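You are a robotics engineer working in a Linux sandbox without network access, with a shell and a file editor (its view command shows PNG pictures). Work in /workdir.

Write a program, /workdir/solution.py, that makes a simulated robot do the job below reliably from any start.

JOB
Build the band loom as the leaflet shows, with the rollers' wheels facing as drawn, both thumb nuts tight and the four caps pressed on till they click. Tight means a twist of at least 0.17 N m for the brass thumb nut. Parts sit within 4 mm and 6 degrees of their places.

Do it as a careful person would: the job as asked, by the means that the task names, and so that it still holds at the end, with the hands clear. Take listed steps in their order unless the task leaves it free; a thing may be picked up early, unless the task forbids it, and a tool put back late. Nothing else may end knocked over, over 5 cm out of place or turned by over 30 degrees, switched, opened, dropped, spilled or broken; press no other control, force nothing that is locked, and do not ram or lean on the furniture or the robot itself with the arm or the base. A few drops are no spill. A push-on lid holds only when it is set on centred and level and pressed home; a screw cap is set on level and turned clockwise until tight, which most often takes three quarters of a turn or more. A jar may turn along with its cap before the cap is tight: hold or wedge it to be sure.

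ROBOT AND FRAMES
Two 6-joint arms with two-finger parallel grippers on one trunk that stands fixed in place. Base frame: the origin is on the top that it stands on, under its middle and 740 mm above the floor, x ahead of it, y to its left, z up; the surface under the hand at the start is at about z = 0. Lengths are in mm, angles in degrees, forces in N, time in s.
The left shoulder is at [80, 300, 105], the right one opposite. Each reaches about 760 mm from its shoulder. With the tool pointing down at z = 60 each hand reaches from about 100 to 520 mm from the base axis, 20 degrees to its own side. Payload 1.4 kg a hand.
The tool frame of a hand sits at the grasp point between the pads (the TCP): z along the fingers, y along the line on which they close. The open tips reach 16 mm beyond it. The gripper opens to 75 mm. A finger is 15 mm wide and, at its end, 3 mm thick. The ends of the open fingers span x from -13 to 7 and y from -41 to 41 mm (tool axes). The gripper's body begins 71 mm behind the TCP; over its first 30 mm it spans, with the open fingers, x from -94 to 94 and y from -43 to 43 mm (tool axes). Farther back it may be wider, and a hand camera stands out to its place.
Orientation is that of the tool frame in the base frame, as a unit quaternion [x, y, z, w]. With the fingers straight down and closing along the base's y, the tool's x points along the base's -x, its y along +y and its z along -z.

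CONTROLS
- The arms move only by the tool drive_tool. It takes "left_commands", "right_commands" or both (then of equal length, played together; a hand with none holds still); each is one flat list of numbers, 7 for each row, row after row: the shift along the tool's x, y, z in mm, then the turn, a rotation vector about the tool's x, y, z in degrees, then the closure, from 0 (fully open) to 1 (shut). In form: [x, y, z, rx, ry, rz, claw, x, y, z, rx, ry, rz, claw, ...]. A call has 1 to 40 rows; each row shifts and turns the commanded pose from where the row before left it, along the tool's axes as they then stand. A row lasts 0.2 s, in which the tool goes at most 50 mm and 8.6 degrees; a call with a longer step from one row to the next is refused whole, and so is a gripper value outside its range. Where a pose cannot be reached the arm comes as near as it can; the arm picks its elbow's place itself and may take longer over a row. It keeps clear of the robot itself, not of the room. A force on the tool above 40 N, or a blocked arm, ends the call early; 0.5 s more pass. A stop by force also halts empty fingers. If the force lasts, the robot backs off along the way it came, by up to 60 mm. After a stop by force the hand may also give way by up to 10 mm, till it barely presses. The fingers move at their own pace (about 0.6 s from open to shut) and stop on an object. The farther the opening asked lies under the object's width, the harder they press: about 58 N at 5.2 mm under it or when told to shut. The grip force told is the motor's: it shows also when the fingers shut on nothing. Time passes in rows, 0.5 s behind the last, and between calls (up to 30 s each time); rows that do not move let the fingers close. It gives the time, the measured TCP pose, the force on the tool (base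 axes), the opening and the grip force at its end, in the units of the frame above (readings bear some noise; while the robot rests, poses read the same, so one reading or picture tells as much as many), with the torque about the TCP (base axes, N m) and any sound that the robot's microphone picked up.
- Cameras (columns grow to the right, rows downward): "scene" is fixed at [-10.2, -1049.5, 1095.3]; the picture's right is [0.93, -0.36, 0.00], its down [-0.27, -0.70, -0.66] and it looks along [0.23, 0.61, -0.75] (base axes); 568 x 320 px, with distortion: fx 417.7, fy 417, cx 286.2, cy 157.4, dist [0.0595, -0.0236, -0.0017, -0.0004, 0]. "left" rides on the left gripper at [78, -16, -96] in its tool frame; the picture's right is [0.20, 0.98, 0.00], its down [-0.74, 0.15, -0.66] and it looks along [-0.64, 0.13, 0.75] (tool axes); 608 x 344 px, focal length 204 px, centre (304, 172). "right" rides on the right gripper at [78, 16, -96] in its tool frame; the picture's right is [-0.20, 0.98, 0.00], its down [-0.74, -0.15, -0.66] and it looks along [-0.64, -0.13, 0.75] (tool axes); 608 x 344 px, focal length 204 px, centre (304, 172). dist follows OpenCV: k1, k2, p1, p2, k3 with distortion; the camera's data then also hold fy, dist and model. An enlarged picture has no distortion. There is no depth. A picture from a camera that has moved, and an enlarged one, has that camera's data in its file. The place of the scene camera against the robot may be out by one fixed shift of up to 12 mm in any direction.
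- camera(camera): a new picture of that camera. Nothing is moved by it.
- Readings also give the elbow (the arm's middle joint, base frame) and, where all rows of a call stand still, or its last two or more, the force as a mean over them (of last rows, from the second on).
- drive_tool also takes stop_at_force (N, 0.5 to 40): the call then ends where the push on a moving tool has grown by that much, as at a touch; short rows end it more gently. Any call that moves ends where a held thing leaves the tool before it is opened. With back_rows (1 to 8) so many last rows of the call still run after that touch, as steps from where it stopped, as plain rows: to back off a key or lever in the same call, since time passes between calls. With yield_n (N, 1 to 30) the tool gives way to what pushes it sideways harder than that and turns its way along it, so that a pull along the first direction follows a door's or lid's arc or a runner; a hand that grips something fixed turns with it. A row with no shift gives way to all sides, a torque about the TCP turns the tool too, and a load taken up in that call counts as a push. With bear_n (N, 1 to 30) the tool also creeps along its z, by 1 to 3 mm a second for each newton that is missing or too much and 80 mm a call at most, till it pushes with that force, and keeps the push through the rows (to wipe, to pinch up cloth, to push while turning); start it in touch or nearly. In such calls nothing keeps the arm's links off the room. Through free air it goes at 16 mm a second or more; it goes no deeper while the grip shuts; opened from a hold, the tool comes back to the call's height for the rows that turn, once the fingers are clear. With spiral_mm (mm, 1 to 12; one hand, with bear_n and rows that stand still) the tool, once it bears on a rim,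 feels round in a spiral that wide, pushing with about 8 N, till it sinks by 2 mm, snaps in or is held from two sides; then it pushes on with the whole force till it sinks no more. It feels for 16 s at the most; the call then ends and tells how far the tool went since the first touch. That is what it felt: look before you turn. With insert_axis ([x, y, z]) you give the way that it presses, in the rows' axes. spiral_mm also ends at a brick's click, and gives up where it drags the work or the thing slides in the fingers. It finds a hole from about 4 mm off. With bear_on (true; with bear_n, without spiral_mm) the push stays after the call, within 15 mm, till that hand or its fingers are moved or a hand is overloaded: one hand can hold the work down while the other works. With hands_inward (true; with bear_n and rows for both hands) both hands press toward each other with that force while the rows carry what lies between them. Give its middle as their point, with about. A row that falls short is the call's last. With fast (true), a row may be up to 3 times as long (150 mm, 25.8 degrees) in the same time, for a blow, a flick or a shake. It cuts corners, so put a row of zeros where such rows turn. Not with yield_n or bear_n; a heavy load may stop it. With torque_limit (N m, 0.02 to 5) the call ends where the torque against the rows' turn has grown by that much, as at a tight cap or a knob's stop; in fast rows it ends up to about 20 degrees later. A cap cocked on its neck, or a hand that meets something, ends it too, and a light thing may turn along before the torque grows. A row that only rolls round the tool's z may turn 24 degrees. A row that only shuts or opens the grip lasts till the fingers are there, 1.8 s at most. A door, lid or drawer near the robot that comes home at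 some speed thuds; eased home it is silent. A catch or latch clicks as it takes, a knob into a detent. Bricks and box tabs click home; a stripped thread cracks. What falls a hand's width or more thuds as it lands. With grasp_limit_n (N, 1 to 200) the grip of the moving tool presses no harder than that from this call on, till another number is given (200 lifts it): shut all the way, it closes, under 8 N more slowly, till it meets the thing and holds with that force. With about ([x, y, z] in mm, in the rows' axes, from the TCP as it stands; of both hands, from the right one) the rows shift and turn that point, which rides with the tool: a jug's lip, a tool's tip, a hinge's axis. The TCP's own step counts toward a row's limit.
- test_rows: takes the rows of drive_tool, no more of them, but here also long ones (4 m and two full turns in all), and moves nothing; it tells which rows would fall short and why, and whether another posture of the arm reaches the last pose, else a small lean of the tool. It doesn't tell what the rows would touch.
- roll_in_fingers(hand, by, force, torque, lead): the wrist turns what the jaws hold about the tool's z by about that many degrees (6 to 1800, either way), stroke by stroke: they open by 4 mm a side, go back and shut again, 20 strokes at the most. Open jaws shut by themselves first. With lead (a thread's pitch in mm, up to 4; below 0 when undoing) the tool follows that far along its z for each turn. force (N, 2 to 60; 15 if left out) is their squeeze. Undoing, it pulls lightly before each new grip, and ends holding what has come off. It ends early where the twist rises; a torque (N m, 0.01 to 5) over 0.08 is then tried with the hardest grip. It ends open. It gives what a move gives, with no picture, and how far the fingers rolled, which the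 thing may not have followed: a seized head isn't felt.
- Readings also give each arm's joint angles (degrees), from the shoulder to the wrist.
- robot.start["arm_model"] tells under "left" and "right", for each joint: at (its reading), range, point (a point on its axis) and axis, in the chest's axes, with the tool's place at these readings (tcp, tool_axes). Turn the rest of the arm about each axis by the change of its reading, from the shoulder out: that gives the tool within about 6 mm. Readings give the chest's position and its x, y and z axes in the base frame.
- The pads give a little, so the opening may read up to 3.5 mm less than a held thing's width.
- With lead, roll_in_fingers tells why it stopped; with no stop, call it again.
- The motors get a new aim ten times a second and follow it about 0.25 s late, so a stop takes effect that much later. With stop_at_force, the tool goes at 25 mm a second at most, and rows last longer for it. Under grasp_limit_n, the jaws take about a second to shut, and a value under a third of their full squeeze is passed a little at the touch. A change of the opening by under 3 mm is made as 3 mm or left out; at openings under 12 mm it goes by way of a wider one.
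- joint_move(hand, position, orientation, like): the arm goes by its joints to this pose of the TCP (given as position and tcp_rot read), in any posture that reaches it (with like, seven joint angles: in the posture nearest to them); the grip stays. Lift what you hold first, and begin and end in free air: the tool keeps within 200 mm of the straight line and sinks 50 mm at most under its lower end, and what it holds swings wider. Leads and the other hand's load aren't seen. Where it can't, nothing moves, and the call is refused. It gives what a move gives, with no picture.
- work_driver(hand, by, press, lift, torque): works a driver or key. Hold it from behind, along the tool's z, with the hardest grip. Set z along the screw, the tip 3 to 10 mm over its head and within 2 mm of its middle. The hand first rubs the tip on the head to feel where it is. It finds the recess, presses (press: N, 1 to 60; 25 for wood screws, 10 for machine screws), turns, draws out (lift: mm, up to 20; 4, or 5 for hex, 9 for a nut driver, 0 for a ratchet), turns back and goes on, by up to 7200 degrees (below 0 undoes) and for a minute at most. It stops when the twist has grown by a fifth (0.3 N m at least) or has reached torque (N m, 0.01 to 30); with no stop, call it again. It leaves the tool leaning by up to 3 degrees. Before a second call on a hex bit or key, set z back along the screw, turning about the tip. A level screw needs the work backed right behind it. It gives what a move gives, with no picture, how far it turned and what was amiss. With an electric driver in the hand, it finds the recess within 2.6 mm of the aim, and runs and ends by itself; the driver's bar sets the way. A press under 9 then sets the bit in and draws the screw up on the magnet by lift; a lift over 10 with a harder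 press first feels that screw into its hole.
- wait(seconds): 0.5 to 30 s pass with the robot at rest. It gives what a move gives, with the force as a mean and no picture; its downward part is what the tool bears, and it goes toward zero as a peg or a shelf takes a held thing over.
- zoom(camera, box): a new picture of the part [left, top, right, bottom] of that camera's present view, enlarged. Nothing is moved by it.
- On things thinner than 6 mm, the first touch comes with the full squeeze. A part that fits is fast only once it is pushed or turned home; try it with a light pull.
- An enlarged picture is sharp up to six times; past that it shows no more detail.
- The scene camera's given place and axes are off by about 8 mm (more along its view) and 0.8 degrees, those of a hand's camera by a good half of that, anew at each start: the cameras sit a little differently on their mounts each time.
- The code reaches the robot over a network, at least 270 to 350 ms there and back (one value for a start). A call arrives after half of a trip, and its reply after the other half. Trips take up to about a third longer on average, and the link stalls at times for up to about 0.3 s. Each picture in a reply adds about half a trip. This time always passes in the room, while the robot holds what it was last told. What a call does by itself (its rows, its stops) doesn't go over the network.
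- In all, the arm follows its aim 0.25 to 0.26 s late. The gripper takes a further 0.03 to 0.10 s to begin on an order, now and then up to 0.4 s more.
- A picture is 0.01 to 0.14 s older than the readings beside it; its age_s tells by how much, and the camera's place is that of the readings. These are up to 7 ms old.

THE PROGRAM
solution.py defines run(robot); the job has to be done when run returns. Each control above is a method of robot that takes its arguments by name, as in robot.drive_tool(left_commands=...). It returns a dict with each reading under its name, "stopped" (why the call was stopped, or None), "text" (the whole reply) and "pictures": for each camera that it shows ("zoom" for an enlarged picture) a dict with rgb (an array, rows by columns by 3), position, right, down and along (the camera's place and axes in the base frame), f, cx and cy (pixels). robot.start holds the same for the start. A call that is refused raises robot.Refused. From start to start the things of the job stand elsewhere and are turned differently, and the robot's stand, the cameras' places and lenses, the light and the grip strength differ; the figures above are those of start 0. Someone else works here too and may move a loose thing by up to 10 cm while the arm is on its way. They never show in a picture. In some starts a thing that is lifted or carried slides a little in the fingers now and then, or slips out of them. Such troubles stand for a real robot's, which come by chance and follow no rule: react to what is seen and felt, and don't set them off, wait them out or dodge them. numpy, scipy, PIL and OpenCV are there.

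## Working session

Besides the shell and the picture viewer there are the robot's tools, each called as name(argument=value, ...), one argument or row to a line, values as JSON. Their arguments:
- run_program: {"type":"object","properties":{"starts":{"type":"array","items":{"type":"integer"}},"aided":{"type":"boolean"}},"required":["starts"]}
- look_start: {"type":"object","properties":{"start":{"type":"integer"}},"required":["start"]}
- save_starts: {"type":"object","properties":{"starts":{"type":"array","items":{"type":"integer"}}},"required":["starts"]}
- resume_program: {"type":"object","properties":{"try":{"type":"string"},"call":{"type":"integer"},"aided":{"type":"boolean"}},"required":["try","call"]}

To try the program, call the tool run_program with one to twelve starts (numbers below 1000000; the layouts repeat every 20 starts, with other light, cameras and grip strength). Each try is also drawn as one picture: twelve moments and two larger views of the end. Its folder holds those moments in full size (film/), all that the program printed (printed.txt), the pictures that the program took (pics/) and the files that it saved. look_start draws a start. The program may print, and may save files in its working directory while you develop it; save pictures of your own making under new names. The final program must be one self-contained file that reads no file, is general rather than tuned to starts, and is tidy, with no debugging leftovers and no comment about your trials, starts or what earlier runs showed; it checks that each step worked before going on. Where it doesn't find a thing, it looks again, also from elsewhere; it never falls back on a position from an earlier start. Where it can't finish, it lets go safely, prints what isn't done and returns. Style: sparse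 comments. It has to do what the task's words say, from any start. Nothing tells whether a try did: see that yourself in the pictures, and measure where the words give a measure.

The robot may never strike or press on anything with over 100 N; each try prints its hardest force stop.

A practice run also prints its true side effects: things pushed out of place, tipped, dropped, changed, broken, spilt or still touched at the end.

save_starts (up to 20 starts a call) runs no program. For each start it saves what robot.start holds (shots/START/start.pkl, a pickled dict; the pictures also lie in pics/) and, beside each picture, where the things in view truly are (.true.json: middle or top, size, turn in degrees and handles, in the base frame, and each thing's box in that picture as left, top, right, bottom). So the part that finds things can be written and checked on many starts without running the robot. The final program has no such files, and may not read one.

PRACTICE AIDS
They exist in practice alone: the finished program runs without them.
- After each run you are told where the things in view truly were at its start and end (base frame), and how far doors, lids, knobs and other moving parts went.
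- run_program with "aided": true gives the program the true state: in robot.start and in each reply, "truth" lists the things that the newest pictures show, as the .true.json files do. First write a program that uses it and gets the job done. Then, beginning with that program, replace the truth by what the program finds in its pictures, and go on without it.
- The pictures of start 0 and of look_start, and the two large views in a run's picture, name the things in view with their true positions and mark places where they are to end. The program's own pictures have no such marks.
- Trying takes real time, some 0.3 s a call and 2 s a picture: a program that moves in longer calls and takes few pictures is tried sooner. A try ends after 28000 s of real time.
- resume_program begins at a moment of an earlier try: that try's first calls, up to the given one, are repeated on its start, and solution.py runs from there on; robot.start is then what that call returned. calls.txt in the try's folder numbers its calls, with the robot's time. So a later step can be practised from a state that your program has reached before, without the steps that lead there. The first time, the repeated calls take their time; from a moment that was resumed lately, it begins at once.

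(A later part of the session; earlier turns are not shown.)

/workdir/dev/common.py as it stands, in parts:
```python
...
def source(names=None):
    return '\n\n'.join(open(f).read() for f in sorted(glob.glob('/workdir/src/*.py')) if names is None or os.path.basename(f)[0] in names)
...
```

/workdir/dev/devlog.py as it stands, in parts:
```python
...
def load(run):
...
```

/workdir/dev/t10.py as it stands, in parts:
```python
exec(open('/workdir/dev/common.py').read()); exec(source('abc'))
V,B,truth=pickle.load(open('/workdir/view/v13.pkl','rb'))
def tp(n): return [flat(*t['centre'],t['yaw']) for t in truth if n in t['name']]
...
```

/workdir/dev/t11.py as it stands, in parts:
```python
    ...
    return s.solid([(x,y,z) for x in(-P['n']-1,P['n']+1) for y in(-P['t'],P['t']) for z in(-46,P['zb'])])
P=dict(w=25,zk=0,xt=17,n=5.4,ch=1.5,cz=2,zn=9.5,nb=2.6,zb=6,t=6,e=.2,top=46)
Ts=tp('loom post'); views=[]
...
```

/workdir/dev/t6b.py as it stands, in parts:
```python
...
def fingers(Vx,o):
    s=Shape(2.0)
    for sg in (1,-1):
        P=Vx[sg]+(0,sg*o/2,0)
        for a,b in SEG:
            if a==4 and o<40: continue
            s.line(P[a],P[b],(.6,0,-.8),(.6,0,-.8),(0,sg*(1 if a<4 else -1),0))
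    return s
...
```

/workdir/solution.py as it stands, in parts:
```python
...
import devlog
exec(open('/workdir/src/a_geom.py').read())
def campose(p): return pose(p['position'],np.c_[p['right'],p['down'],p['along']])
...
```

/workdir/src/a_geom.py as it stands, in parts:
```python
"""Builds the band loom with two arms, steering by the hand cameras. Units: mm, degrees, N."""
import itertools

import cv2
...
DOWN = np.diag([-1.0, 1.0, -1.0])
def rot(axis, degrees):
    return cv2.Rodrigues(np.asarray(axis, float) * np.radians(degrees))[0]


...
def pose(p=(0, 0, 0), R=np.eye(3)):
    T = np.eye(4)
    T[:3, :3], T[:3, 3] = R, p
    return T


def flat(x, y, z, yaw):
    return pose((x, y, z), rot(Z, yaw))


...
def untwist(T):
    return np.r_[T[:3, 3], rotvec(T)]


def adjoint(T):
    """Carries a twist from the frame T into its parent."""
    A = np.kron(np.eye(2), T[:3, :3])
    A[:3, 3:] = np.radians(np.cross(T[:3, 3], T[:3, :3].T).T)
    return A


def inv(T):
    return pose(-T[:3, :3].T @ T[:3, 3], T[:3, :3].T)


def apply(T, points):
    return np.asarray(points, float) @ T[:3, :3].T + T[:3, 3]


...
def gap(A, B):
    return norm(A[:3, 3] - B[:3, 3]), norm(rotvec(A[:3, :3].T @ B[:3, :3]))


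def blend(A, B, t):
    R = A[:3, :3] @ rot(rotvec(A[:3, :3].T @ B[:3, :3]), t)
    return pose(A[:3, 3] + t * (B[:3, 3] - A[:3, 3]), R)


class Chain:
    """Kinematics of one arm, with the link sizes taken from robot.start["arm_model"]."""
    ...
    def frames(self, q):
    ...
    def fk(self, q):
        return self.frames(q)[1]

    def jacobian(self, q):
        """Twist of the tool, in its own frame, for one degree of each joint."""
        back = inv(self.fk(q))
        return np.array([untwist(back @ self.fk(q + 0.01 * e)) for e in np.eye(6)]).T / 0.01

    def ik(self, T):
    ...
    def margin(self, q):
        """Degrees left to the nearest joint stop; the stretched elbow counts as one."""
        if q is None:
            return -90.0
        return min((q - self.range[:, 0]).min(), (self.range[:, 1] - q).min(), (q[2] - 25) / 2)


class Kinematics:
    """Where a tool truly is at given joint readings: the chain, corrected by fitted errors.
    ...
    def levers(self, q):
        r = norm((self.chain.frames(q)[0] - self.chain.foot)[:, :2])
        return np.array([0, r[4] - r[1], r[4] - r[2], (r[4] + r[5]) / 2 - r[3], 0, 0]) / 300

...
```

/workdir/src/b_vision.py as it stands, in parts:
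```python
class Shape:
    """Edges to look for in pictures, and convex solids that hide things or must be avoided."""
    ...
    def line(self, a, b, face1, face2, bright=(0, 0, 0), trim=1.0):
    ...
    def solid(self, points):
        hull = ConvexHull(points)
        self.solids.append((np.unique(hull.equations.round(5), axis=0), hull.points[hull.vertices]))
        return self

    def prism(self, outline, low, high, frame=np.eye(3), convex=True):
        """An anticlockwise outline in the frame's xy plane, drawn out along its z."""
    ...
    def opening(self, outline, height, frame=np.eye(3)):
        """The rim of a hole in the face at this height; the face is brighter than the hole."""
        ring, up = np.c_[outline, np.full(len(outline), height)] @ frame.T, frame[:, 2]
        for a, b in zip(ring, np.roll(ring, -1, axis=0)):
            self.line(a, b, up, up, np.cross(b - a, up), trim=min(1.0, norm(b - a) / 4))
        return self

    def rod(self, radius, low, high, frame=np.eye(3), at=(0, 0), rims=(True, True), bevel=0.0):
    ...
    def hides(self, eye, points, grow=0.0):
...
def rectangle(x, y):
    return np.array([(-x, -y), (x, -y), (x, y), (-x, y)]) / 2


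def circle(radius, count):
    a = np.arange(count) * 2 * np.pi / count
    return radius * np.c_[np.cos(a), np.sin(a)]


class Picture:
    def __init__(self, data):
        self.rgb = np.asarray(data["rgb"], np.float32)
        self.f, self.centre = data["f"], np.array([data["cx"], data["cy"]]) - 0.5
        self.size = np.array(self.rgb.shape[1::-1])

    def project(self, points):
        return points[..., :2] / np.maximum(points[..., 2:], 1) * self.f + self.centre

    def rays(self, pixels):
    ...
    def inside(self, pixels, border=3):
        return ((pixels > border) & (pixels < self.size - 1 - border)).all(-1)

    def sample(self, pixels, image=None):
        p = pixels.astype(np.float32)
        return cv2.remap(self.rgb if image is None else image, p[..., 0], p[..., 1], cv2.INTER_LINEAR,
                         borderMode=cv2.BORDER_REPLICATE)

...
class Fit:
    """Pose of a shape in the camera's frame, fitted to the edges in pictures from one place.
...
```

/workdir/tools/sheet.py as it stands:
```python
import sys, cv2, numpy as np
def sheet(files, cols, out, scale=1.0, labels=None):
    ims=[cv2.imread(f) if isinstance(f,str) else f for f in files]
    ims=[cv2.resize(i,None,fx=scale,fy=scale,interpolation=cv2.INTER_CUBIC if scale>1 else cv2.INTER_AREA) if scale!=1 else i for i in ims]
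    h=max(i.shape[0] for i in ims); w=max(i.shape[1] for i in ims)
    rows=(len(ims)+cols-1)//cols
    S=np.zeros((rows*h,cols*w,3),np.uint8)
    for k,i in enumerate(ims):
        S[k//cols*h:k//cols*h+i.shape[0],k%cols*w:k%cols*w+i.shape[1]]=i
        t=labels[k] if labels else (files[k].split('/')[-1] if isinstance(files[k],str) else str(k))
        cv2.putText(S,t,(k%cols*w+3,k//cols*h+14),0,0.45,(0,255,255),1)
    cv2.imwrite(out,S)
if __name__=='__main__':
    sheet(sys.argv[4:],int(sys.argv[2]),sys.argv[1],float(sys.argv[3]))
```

View /workdir/view/a.png

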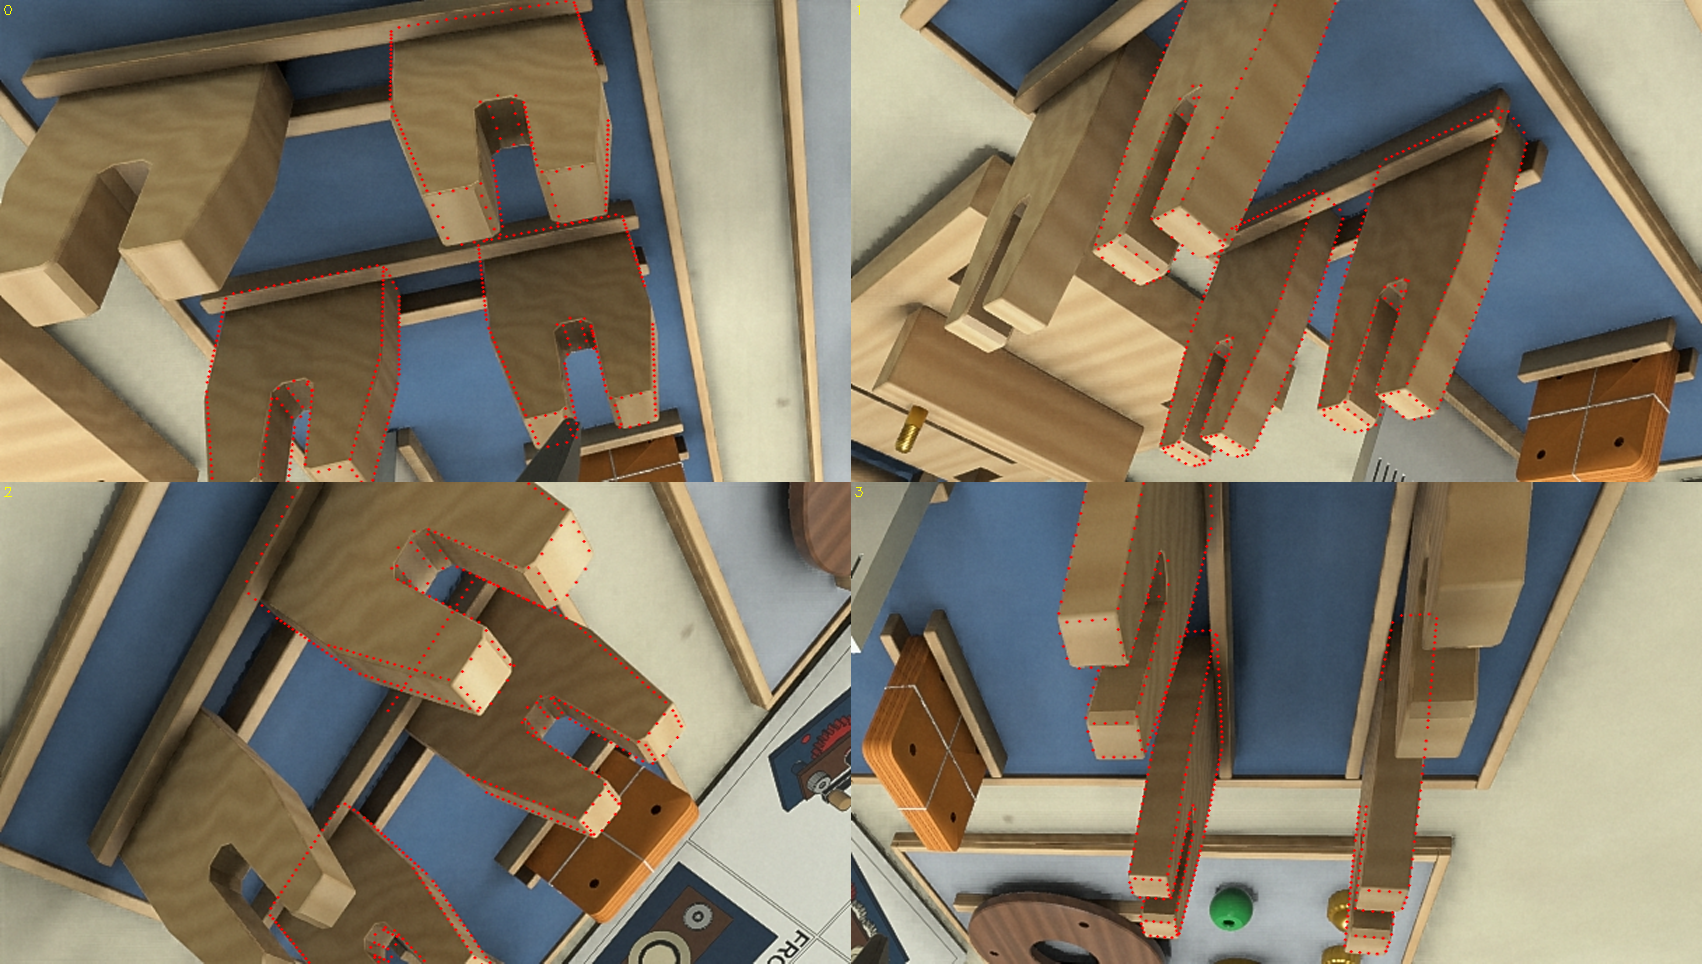

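```bash
cd /workdir && sed -i 's/ch=1.5,cz=2,zn=9.5/ch=1.9,cz=2,zn=9.5/' dev/t11.py && python3 dev/t11.py | head -1; python3 - <<'EOF'
exec(open('/workdir/dev/common.py').read())
import pickle
exec(source('abc'))
V,B,truth=pickle.load(open('/workdir/view/v13.pkl','rb'))
# ortho views for rails / tray geometry
def ortho(v,T,z,half,px=3):
    xs=np.arange(-half[0],half[0],1/px); ys=np.arange(-half[1],half[1],1/px)
    G=np.stack([*np.meshgrid(xs,ys[::-1]),np.full((len(ys),len(xs)),z)],-1)
    P=apply(inv(v['cam'])@T,G); im=0
    for pic in v['pics'][::-1]:
        u=pic.project(P); im=np.where(pic.inside(u)[...,None],pic.sample(u),im)
    im=np.ascontiguousarray(im[:,:,::-1]).astype('u1')
    for x in range(-200,201,50): cv2.line(im,(int((x+half[0])*px),0),(int((x+half[0])*px),12),(0,0,255)); cv2.putText(im,str(x),(int((x+half[0])*px),26),0,.4,(0,0,255))
    for y in range(-200,201,50): cv2.line(im,(0,int((half[1]-y)*px)),(12,int((half[1]-y)*px)),(0,0,255)); cv2.putText(im,str(y),(14,int((half[1]-y)*px)),0,.4,(0,0,255))
    return im
T=flat(442,155,-2,-92)@pose((-40,-70,0)); T2=flat(382,-375,-2,-90)
sheet([ortho(V['post'][1],T,14,(130,180),2),ortho(V['pack'][2],T,14,(130,180),2),ortho(V['tray'][0],T2,14,(130,180),2)],3,'view/a.png')
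EOF
```

```text
rms 0.53 n=21 {'w': (24.99, 0.04), 'zk': (5.86, 0.35), 'xt': (18.04, 0.03), 'n': (5.45, 0.02), 'ch': (2.06, 0.05), 'zn': (8.92, 0.27), 'zb': (5.93, 0.25), 'nb': (2.93, 0.05), 't': (5.94, 0.02), 'top': (44.73, 0.18)}
```

View /workdir/view/a.png

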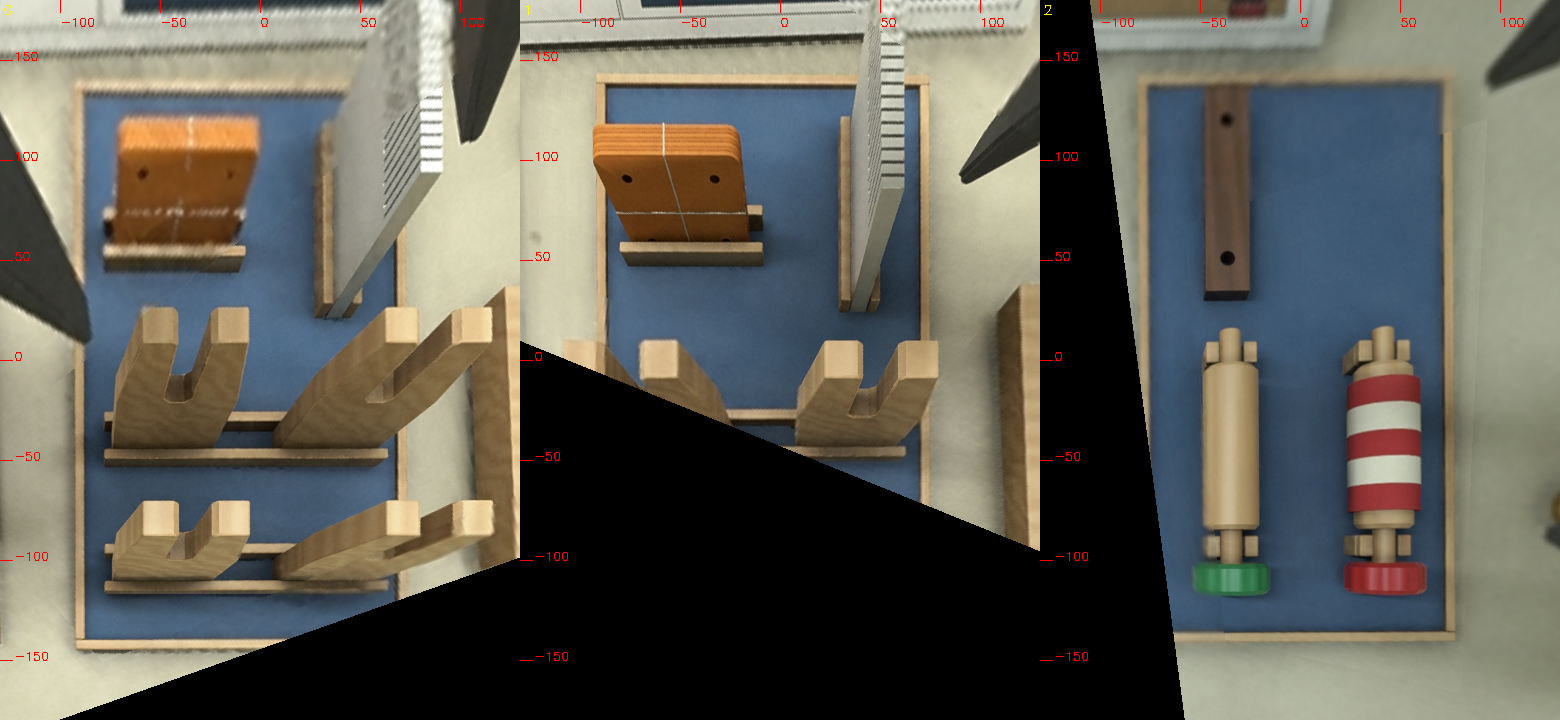

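```bash
cd /workdir && cat > dev/t12.py <<'EOF'
exec(open('/workdir/dev/common.py').read()); exec(source('a'))
for run in ('008_start7','008_start11','009_start13'):
    L=devlog.load('/workdir/runs/'+run); s=L[0][3]
    for h in('left','right'):
        c=Chain(s['arm_model'][h],np.array(s['chest position'])); prev=np.delete(s[h+'_joint angles'],2); D=[]
        for i,(n,name,kw,r) in enumerate(L):
            if name=='joint_move' and kw['hand']==h and 'refused' not in r:
                qc=c.ik(pose(kw['position'],Rotation.from_quat(kw['orientation']).as_matrix()))
                q0=np.delete(r[h+'_joint angles'],2)
                r2=L[i+1][3] if i+1<len(L) and L[i+1][1]=='wait' else r
                q=np.delete(r2[h+'_joint angles'],2); D.append((qc-q,qc-prev,q-q0,Kinematics(c).levers(q))); prev=q
        D=np.array(D); out=[]
        for j in range(6):
            ok=abs(D[:,1,j])>4; A=np.c_[np.ones(len(D)),np.sign(D[:,1,j]),D[:,3,j]-D[:,3,j].mean()][ok]; x=np.linalg.lstsq(A,D[ok,0,j],rcond=None)[0]
            out.append('%5.2f %4.2f %5.2f (%.2f)'%(*x,(A@x-D[ok,0,j]).std()))
        print(run[4:],h[0],len(D),' | '.join(out),' creep',abs(D[:,2]).mean(0))
EOF
python3 dev/t12.py
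```

```text
start7 l 15 -0.03 0.19  0.00 (0.12) |  0.08 0.51  0.60 (0.14) | -0.13 0.40 -3.51 (0.32) | -0.10 -0.03 -2.34 (0.37) | -0.04 0.56  0.00 (0.25) | -0.04 0.42  0.00 (0.16)  creep [0.15 0.05 0.02 0.03 0.03 0.09]
start7 r 27  0.01 0.28  0.00 (0.10) | -0.06 0.56  0.49 (0.12) | -0.07 0.56  0.10 (0.15) |  0.02 0.29  0.90 (0.17) |  0.02 0.46  0.00 (0.15) | -0.03 0.40  0.00 (0.13)  creep [0.07 0.06 0.13 0.04 0.05 0.09]
start11 l 15 -0.01 0.20  0.00 (0.10) | -0.02 0.67 -0.19 (0.18) | -0.04 0.68  1.28 (0.19) |  0.01 0.36 -0.42 (0.17) | -0.02 0.58  0.00 (0.17) |  0.04 0.42  0.00 (0.18)  creep [0.07 0.01 0.04 0.03 0.02 0.02]
start11 r 27  0.02 0.23  0.00 (0.07) |  0.07 0.48  1.32 (0.19) | -0.16 0.66  0.23 (0.20) |  0.20 0.23 -3.81 (0.30) |  0.06 0.44  0.00 (0.16) |  0.01 0.31  0.00 (0.17)  creep [0.07 0.05 0.13 0.1  0.02 0.1 ]
start13 l 22 -0.02 0.24  0.00 (0.11) | -0.09 0.60 -0.08 (0.16) | -0.08 0.61 -0.04 (0.24) |  0.07 0.29 -0.27 (0.21) |  0.04 0.36  0.00 (0.17) |  0.01 0.42  0.00 (0.17)  creep [0.07 0.03 0.06 0.02 0.02 0.07]
start13 r 26  0.06 0.20  0.00 (0.05) | -0.04 0.54  0.42 (0.11) | -0.08 0.52  1.23 (0.18) |  0.19 0.26 -1.20 (0.23) |  0.05 0.41  0.00 (0.17) |  0.07 0.30  0.00 (0.14)  creep [0.11 0.07 0.05 0.06 0.04 0.06]
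```

```bash
cd /workdir && python3 - <<'EOF'
exec(open('/workdir/dev/common.py').read()); exec(source('a'))
L=devlog.load('/workdir/runs/009_start13')
for n,name,kw,r in L[3:4]+L[14:18]:
    if name=='note': continue
    print(name,{k:v for k,v in r.items() if k.startswith('right') or k in('time','stopped')}); 
    for c,p in (r.get('pictures') or {}).items(): print({k:v for k,v in p.items() if k!='rgb'})
print(L[3][3]['text'][:900])
EOF
```

```text
drive_tool {'stopped': None, 'time': 3.8, 'right_position': [392.9, -420.8, 184.1], 'right_tcp_rot': [0.172, 0.97, -0.031, 0.17], 'right_wrist_force': [3.4, -0.2, 1.5], 'right_mean force': [2.6, -0.64, 2.11], 'right_ft_torque': [0.01, 0.04, 0.0], 'right_opening': 50.0, 'right_grip_force': 0.0, 'right_joint angles': [-19.9, 10.6, 0.0, 79.3, 70.2, 90.2, 0.2], 'right_elbow': [125.0, -323.1, 364.9], "right joints allow a turn about the tool's z of": [120.0, -120.0]}
zoom {'stopped': None}
{'position': array([ 297.6, -368.4,  248.5]), 'right': array([0.52, 0.85, 0.07]), 'down': array([ 0.39, -0.31,  0.87]), 'along': array([ 0.76, -0.42, -0.49]), 'f': 399.1, 'cx': 302.0, 'cy': 112.2, 'age_s': 0.027}
joint_move {'stopped': None, 'time': 12.2, 'right_position': [233.8, -85.2, 194.8], 'right_tcp_rot': [0.822, -0.444, 0.302, -0.189], 'right_wrist_force': [0.7, 2.8, 1.5], 'right_ft_torque': [0.09, 0.06, -0.03], 'right_opening': 75.0, 'right_grip_force': 0.0, 'right_joint angles': [79.6, -8.4, 0.0, 109.8, 66.5, 130.2, -48.1], 'right_elbow': [57.0, -318.0, 366.3]}
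wait {'stopped': None, 'time': 13.6, 'right_position': [233.5, -85.6, 194.7], 'right_tcp_rot': [0.823, -0.443, 0.302, -0.187], 'right_wrist_force': [2.0, 1.6, 0.3], 'right_mean force': [0.66, 2.22, 0.8], 'right_ft_torque': [0.1, 0.07, 0.02], 'right_opening': 75.0, 'right_grip_force': 0.1, 'right_joint angles': [79.7, -8.4, 0.0, 109.8, 66.7, 130.2, -48.1], 'right_elbow': [57.0, -318.0, 366.3]}
time: 3.8
left_position: [396.6, 295.1, 121.1]
left_tcp_rot: [0.0, 1.0, -0.003, -0.004]
left_wrist_force: [-0.7, -0.6, 0.3]
left_mean force: [0.25, 0.28, 0.01]
left_ft_torque: [-0.04, 0.0, 0.0]
left_opening: 75.0
left_grip_force: 0.1
left_joint angles: [0.5, 24.7, 0.0, 75.3, 80.4, 89.6, 0.5]
left_elbow: [191.0, 298.9, 345.1]
right_position: [392.9, -420.8, 184.1]
right_tcp_rot: [0.172, 0.97, -0.031, 0.17]
right_wrist_force: [3.4, -0.2, 1.5]
right_mean force: [2.6, -0.64, 2.11]
right_ft_torque: [0.01, 0.04, 0.0]
right_opening: 50.0
right_grip_force: 0.0
right_joint angles: [-19.9, 10.6, 0.0, 79.3, 70.2, 90.2, 0.2]
right_elbow: [125.0, -323.1, 364.9]
right joints allow a turn about the tool's z of: [120.0, -120.0]
chest position: [0.2, -0.1, 104.7]
chest axes: [[1.0, 0.0, 0.0], [0.0, 1.0, 0.0], [0.0, 0.0, 1.0]]
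```

```bash
cd /workdir && cat > src/c_parts.py <<'EOF'
ALONG_X, ALONG_Y = np.array([Y, Z, X]).T, np.array([X, Z, -Y]).T
DECK, BLOCK, STUD_TIP = 24.0, 64.0, 85.5
POST_SLOTS = [(x, y) for x in (-135, 135) for y in (46, -46)]
STUDS = [(-66, 34), (-66, -34)]
CARD_SLOT, COMB_SLOT = (8, 0), (74, 0)
TRAY_FLOOR = 8.0
RACK_POSTS = [(x, y) for y in (-104, -39) for x in (41, -41)]


def block(x, y, z):
    return np.array(list(itertools.product(x, y, z)), float)


def base_shape():
    shape = Shape(4.0, 0.1).box(344.3, 132.2, 0, DECK).box(22, 100, DECK, BLOCK, (-66, 0))
    for at in POST_SLOTS:
        shape.opening(rectangle(50.7, 12.7) + at, DECK)
    for at in STUDS:
        shape.rod(2.9, BLOCK, STUD_TIP, at=at, rims=(False, True), bevel=0.6)
    return shape.opening(rectangle(59, 12.8) + CARD_SLOT, DECK).opening(rectangle(8.6, 90.6) + COMB_SLOT, DECK)


def tray_shape():
    shape = Shape(6.0).prism(rectangle(160, 290), 0, 14, convex=False).opening(rectangle(152, 282), 14)
    shape.solid(block((-80, 80), (-145, 145), (0, TRAY_FLOOR)))
    for s in (1, -1):
        shape.solid(block((76 * s, 80 * s), (-145, 145), (0, 14))).solid(block((-80, 80), (141 * s, 145 * s), (0, 14)))
    return shape


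def rails_shape():
    shape = Shape()
    for x, y, dx, dy in ((0, -104, 71, 12), (0, -39, 71, 12), (-35, 61, 36, 12), (49, 71, 10, 50)):
        shape.solid(block((x - dx, x + dx), (y - dy, y + dy), (0, 20)))
    return shape


def cradles_shape():
    shape = Shape()
    for x, y in itertools.product((-36, 36), (-97, -5)):
        shape.solid(block((x - 12, x + 12), (y - 5, y + 5), (0, 31)))
    return shape


def post_shape():
    half = np.array([(25, -46), (25, 6), (18, 45.5), (7.5, 45.5), (5.5, 43.5), (5.5, 9), (2.9, 6)])
    shape = Shape(2.5, 0.2).prism(np.r_[half, half[::-1] * (-1, 1)], -6, 6, ALONG_Y, convex=False)
    for s in (1, -1):
        shape.solid([(s * x, y, z) for x, z in [*half[:6], (5.5, -46)] for y in (-6, 6)])
    return shape.solid(block((-6.5, 6.5), (-6, 6), (-46, 6)))


def roller_shape(wound):
    """The origin is the middle of the drum; the wheel is on the -y side."""
    shape = Shape(2.5).rod(17.7, 53.5, 67, ALONG_Y, bevel=1.2).rod(13, -39.5, 39.5, ALONG_Y, bevel=1.0)
    shape.rod(5, 39.5, 53.5, ALONG_Y, rims=(False, False)).rod(5, -57, -39.5, ALONG_Y, rims=(True, False), bevel=0.4)
    return shape.rod(15.9, -31.7, 31.7, ALONG_Y) if wound else shape


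def cap_shape():
    outline = [(11, -10), (11, 10), (-11, 10), (-11, -10), (-6.3, -10), (-6.3, -1), (6.3, -1), (6.3, -10)]
    shape = Shape(1.5, 0.3).prism(np.array(outline), -16, 16, ALONG_X, convex=False)
    for y, z in (((6.3, 11), (-10, 10)), ((-11, -6.3), (-10, 10)), ((-11, 11), (-1, 10))):
        shape.solid(block((-16, 16), y, z))
    return shape


def nut_shape():
    shape = Shape(2.0).rod(12.4, -1.3, 6.5, bevel=0.4).rod(6.5, -6.5, -1.3, rims=(True, False))
    return shape.opening(circle(3.4, 12), 6.5)


def bar_shape():
    shape = Shape(2.5, 0.2).box(22, 100, -6, 6)
    for y, frame in itertools.product((-34, 34), (np.eye(3), DOWN)):
        shape.opening(circle(3.75, 12) + (0, y), 6, frame)
    return shape


def comb_shape():
    return Shape(2.5, 0.1).box(8, 90, -39, 39)


def pack_shape():
    corner = np.array([(29, 24.5), (27.7, 27.7), (24.5, 29)])
    return Shape(2.5, 0.1).prism(np.concatenate([corner @ rot(Z, -90 * k)[:2, :2] for k in range(4)]), -6, 6, ALONG_Y)


def finger_edges(opening):
    shape = Shape(2.0)
    outer = np.array([(5.3, 3.35, 12), (5.7, 7.4, -12), (5.7, 23.3, -50.2)]) + Y * opening / 2
    inner = np.array([(-6.8, -0.4, 13.4), (-56.5, 2.6, -41.4)]) + Y * opening / 2
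    for side in (1, -1):
        for line, out in ((outer[:2], side), (outer[1:], side), (inner, -side)):
            shape.line(*line * (1, side, 1), (0.6, 0, -0.8), (0.6, 0, -0.8), out * Y)
    return shape


# Sections through a finger: z, the least x and the thickness.
FINGER = np.array([(15, -6, 3), (-12, -30, 7.5), (-52, -66, 25), (-71, -84, 25)])


@functools.lru_cache(200)
def gripper_shape(opening):
    shape = Shape().solid(block((-94, 8), (-43, 43), (-101, -68)))
    for s, k in itertools.product((1, -1), range(3)):
        shape.solid([(x, s * (opening / 2 + y), z) for z, back, thick in FINGER[k:k + 2] for x in (back, 6.5)
                     for y in (0, thick)])
    return shape


@functools.lru_cache(200)
def gripper_points(opening):
    points = [block(np.linspace(-94, 94, 9), np.linspace(-43, 43, 5), (-71,)),
              block((-94, 94), (-43, 0, 43), (-101, -130)), block((-94, -44, 6), (-45, 45), (-150, -190))]
    for z in (15, 8, 0, -10, -20, -31, -42, -54):
        back, thick = (np.interp(-z, -FINGER[:, 0], FINGER[:, k]) for k in (1, 2))
        ys = np.outer((1, -1), (opening / 2, opening / 2 + thick)).ravel()
        points.append(block(np.linspace(back, 7, 2 + int(-back / 9)), ys, (z,)))
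    return np.concatenate(points)
EOF
cat > src/d_arm.py <<'EOF'
class Trouble(Exception):
    """A step did not work; the job looks again and tries anew."""


class Stopped(Trouble):
    """The robot ended a move early."""


class View:
    """Pictures from one place of a hand's camera, the most enlarged first."""

    def __init__(self, hand, pictures):
        self.hand, self.pictures, self.q, self.way = hand, pictures, hand.q, hand.way
        self.gripper = gripper_shape(round(hand.opening))

    @property
    def camera(self):
        return self.hand.arm.tool(self.q, self.way) @ self.hand.mount

    def hidden(self, things):
        """A test for points in the camera's frame that the fingers or these things cover."""
        mount, camera = self.hand.mount, self.camera
        covers = [(self.gripper, mount, 1.5)] + [(shape, inv(T) @ camera, 1.5) for shape, T in things]
        return lambda P: np.any([shape.hides(T[:3, 3], apply(T, P), grow) for shape, T, grow in covers], axis=0)


class Hand:
    """One arm. It keeps track of the commanded joint angles and leads them by the joints' friction."""
    FRICTION = np.array([0.22, 0.55, 0.55, 0.28, 0.44, 0.37])

    def __init__(self, robot, name):
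        start = robot.start
        self.robot, self.name, self.side = robot, name, 1 if name == "left" else -1
        self.chain = Chain(start["arm_model"][name], np.array(start["chest position"]))
        self.arm = Kinematics(self.chain)
        self.q, self.way, self.friction = np.delete(start[name + "_joint angles"], 2), np.zeros(6), self.FRICTION
        self.read(start)
        self.cmd, self.synced, self.claw, self.load, self.in_tool = self.q, False, 1 - self.opening / 75, None, None
        self.mount = self.told_mount = inv(self.chain.fk(self.q)) @ camera_pose(start["pictures"][name])
        self.white = np.ones(3)

    @property
    def tool(self):
        return self.arm.tool(self.q, self.way)

    def pass_through(self, q):
        self.way, self.q = np.clip(self.way + (q - self.q) / 0.15, -1, 1), q

    def read(self, reply):
        told = np.delete(reply[self.name + "_joint angles"], 2)
        q = self.chain.ik(pose(reply[self.name + "_position"], self.chain.fk(told)[:3, :3]))
        self.pass_through(told if q is None or abs(q - told).max() > 1 else q)
        self.opening, self.grip = reply[self.name + "_opening"], reply[self.name + "_grip_force"]
        self.force, self.torque = (np.array(reply[self.name + k]) for k in ("_wrist_force", "_ft_torque"))
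        self.text = reply.get("text", "")

    def sync(self):
        """After an early stop the command is unknown: this sets it to the present place."""
        T = self.chain.fk(self.q)
        try:
            self.read(self.robot.joint_move(hand=self.name, position=T[:3, 3].tolist(),
                                            orientation=Rotation.from_matrix(T[:3, :3]).as_quat().tolist(),
                                            like=np.insert(self.q, 2, 0).tolist()))
        except self.robot.Refused:
            return
        self.cmd, self.synced = self.chain.ik(T), True

    def send(self, commands, claws=None, **options):
        """Plays commanded joint angles, one set a row."""
        claws = [self.claw] * len(commands) if claws is None else claws
        for first in range(0, len(commands), 40):
            rows, T, batch = [], self.chain.fk(self.cmd), commands[first:first + 40]
            for q, claw in zip(batch, claws[first:]):
                step, T = inv(T) @ self.chain.fk(q), self.chain.fk(q)
                rows += [*untwist(step).round(4).tolist(), float(claw)]
            reply = self.robot.drive_tool(**{self.name + "_commands": rows}, **options)
            self.claw, lag = rows[-1], self.q
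            for q in batch[:-1] if not reply["stopped"] else ():
                lag = np.clip(lag, q - self.friction, q + self.friction)
                self.pass_through(lag)
            self.read(reply)
            self.cmd = batch[-1]
            if reply["stopped"]:
                self.cmd, self.synced = self.q, False
                raise Stopped(reply["stopped"])

    def rows(self, path, step, turn=7.0):
        """Joint angles along a path, no more than step mm and turn degrees apart."""
        rows = []
        for a, b in zip(path, path[1:]):
            poses = [self.chain.fk(a + (b - a) * t) for t in np.linspace(0, 1, 5)]
            far, angle = 4 * np.max([gap(A, B) for A, B in zip(poses, poses[1:])], axis=0)
            count = int(np.ceil(max(far / step, angle / turn, abs(b - a).max() / (1.3 * turn), 0.01)))
            rows += [a + (b - a) * (k + 1) / count for k in range(count)]
        return rows

    def led(self, rows):
        """The commands that make the joints follow these rows in spite of their friction."""
        commands, last, lead = [], self.q, np.clip(self.cmd - self.q, -self.friction, self.friction)
        for q in rows:
            moving = abs(q - last) > 0.04
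            lead, last = np.where(moving, np.sign(q - last) * self.friction, lead), np.where(moving, q, last)
            commands.append(last + lead)
        return commands

    def follow(self, path, step=36.0, opening=None, still=0, **options):
        commands = self.led(self.rows([self.q, *path], step, 6.0))
        if opening is not None:
            self.claw = 1 - opening / 75
        self.send(commands + commands[-1:] * still, **options)

    def angles(self, T):
        q = self.arm.angles(T, self.way)
        if self.chain.margin(q) < -3:
            raise Trouble("out of reach")
        return self.arm.angles(T, np.clip(self.way + (q - self.q) / 0.15, -1, 1))

    def line(self, T, step=12.0, **options):
        """Moves the true tool straight to T."""
        start = self.tool
        count = int(np.ceil(max(gap(start, T)[0] / min(step, 20), gap(start, T)[1] / 5, 0.01)))
        self.follow([self.angles(blend(start, T, (k + 1) / count)) for k in range(count)], step * 1.3, **options)

    def settle(self, T, mm=0.6, degrees=0.4, tries=4):
        """Corrects the free tool till it rests at T."""
        for _ in range(tries):
            far, angle = gap(self.tool, T)
            if far < mm and angle < degrees:
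                return True
            goal = self.angles(T)
            wrist = np.r_[0, 0, 0, (abs(goal - self.q) < degrees / 3)[3:]].astype(bool)
            goal = np.where(wrist, self.q, goal)
            J = self.chain.jacobian(goal)[:3, :3]
            goal[:3] += np.linalg.solve(J, (inv(self.arm.tool(goal, self.way)) @ T)[:3, 3] * wrist.any())
            error, lag = goal - self.q, self.cmd - self.q
            seen = np.clip(abs(lag), 0.6 * self.FRICTION, 2.2 * self.FRICTION)
            lead = np.sign(error) * np.where(lag * error > 0, seen, np.minimum(seen, self.FRICTION))
            q = np.where(abs(error) > 0.025, goal + lead, self.q + 0.8 * lag)
            self.send(self.rows([self.cmd, q], 12) + [q])
        return gap(self.tool, T)[0] < mm

    def set_opening(self, opening, force=None):
        self.claw = float(np.clip(1 - opening / 75, 0, 1))
        self.send([self.cmd], **({} if force is None else {"grasp_limit_n": force}))

    def look(self, points=None, wide=True):
        """Takes the whole picture, an enlarged one round these points, or both."""
        data = []
        if points is not None:
            P = apply(inv(self.tool @ self.mount), points)
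            pixels = P[:, :2] / np.maximum(P[:, 2:], 10) * FOCAL + PICTURE / 2
            low, high = np.clip(pixels.min(0), 0, PICTURE), np.clip(pixels.max(0), 0, PICTURE)
            size = PICTURE * np.clip(((high - low + 16) / PICTURE).max(), 0.2, 1)
            corner = np.clip((low + high - size) / 2, 0, PICTURE - size)
            if size[0] < 0.8 * PICTURE[0]:
                box = [int(v) for v in (*corner, *(corner + size))]
                data.append(self.robot.zoom(camera=self.name, box=box)["pictures"]["zoom"])
        if wide or not data:
            data.append(self.robot.camera(camera=self.name)["pictures"][self.name])
        q = self.chain.ik(camera_pose(data[-1]) @ inv(self.told_mount))
        if q is not None and abs(q - self.q).max() < 1:
            self.pass_through(q)
        return View(self, [Picture(d) for d in data])

    def fit_mount(self):
        """Finds how the camera truly sits, from the outline of the open fingers."""
        view = self.look(apply(self.tool, block((6,), (-55, 55), (15, -40))))
        spread = adjoint(self.told_mount) @ np.diag([2.5, 2.7, 5, 0.3, 0.3, 0.3])
        fit = Fit(view.pictures, finger_edges(self.opening), inv(self.told_mount), spread)
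        if fit.score > 0.6:
            self.mount = inv(fit.pose)
        return fit.score > 0.6


class Obstacles:
    """Convex solids in the world, and the clearance that an arm has from them."""

    def __init__(self, things):
        planes, boxes = [], []
        for shape, T in things:
            for faces, corners in shape.solids:
                normal, corners = faces[:, :3] @ T[:3, :3].T, apply(T, corners)
                planes.append(np.c_[normal, faces[:, 3] - normal @ T[:3, 3]])
                boxes.append((corners.min(0), corners.max(0)))
        self.planes, self.boxes = planes, np.array(boxes)

    def distance(self, points, limit=25.0):
        least = min(limit, points[:, 2].min())
        near = (self.boxes[:, 0] < points.max(0) + limit) & (self.boxes[:, 1] > points.min(0) - limit)
        for k in np.flatnonzero(near.all(1)):
            outside = np.maximum(self.boxes[k, 0] - points, points - self.boxes[k, 1]).max(1)
            close = outside < least
            if close.any():
                faces = (points[close] @ self.planes[k][:, :3].T + self.planes[k][:, 3]).max(1)
                least = min(least, np.maximum(faces, outside[close]).min())
        return least

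    def clearance(self, hand, q, points):
        """points ride with the tool; the forearm and wrist are added as a row of balls."""
        joints, T = hand.chain.frames(q + hand.arm.zero)
        joints = apply(hand.arm.foot, joints)
        balls = np.r_[np.linspace(joints[2], joints[3], 5), joints[4:5]]
        return min(self.distance(apply(hand.arm.foot @ T @ hand.arm.seat, points)), self.distance(balls, 70) - 45)

    def along(self, hand, path, points, wanted):
        """By how much a path falls short of the wanted clearance, which narrows toward tight ends."""
        rows = [path[0]] + hand.rows(path, 14, 4)
        ends = [self.clearance(hand, q, points) - 1.5 for q in (path[0], path[-1])]
        worst = 0.0
        for k in sorted(range(len(rows)), key=lambda k: k % 4):
            need = min(wanted, ends[0] + 2 * k, ends[1] + 2 * (len(rows) - 1 - k))
            worst = max(worst, need - self.clearance(hand, rows[k], points))
            if worst > wanted:
                break
        return worst

    def route(self, hand, start, goal, points, wanted=16.0):
        """A joint path that leans the arm back, and so lifts the hand, as far as needed."""
        back, best = np.eye(6)[1], (np.inf, None)
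        for a, b in sorted(itertools.product((0, 6, 13, 22, 34), repeat=2), key=lambda ab: sum(ab) + 0.1 * max(ab)):
            path = [start] + [start - a * back] * (a > 0) + [goal - b * back] * (b > 0) + [goal]
            short = self.along(hand, path, points, wanted)
            if short <= 0:
                return path
            best = min(best, (short, path), key=lambda v: v[0])
        if best[0] > wanted - 6:
            raise Trouble("no free way")
        return best[1]
EOF
python3 - <<'EOF'
s=open('/workdir/src/a_geom.py').read()
s=s.replace("import itertools\n","import functools\nimport itertools\n")
open('/workdir/src/a_geom.py','w').write(s)
s=open('/workdir/src/b_vision.py').read()
s=s.replace("class Picture:\n",'''PICTURE, FOCAL = np.array([608, 344]), 204.0


def camera_pose(data):
    axes = np.array([data["right"], data["down"], data["along"]], float).T
    return pose(data["position"], Rotation.from_matrix(axes).as_matrix())


class Picture:
''')
open('/workdir/src/b_vision.py','w').write(s)
EOF
python3 - <<'EOF'
import pickle,numpy as np
for st in range(20):
    s=pickle.load(open(f'/workdir/shots/{st}/start.pkl','rb'))
    print(st,s['left_position'],s['right_position'],s['chest position'],s['pictures']['left']['f'],s['pictures']['left']['rgb'].shape[:2],s['pictures']['right']['f'],s['pictures']['right']['cx'],s['left_opening']) if st%2 else None
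EOF
```

```text
1 [396.5, 295.4, 121.2] [396.0, -296.3, 124.8] [-0.3, -0.0, 105.1] 203.5 (344, 608) 203.5 304.0 75.0
3 [397.1, 295.7, 125.7] [398.4, -295.6, 127.9] [-0.0, -0.1, 104.9] 203.5 (344, 608) 203.5 304.0 75.1
5 [396.6, 295.2, 119.1] [397.9, -296.6, 123.4] [-0.0, -0.1, 105.0] 203.5 (344, 608) 203.5 304.0 75.0
7 [394.1, 295.6, 123.5] [398.0, -295.8, 124.2] [-0.0, -0.0, 104.9] 203.5 (344, 608) 203.5 304.0 74.9
9 [396.6, 295.3, 121.4] [397.3, -295.6, 124.6] [0.0, 0.0, 105.0] 203.5 (344, 608) 203.5 304.0 75.0
11 [396.2, 295.5, 132.4] [394.8, -296.0, 129.2] [0.0, -0.1, 104.9] 203.5 (344, 608) 203.5 304.0 74.9
13 [396.1, 295.4, 121.3] [396.8, -296.5, 124.8] [0.2, -0.1, 104.7] 203.5 (344, 608) 203.5 304.0 75.0
15 [396.5, 295.7, 120.9] [397.0, -295.5, 124.2] [-0.1, -0.1, 104.9] 203.5 (344, 608) 203.5 304.0 74.9
17 [397.1, 295.5, 122.2] [396.5, -295.7, 123.9] [0.1, 0.1, 105.0] 203.5 (344, 608) 203.5 304.0 75.0
19 [394.3, 295.9, 125.9] [257.0, -482.8, 126.9] [-0.0, 0.0, 105.2] 203.5 (344, 608) 203.5 304.0 74.9
```

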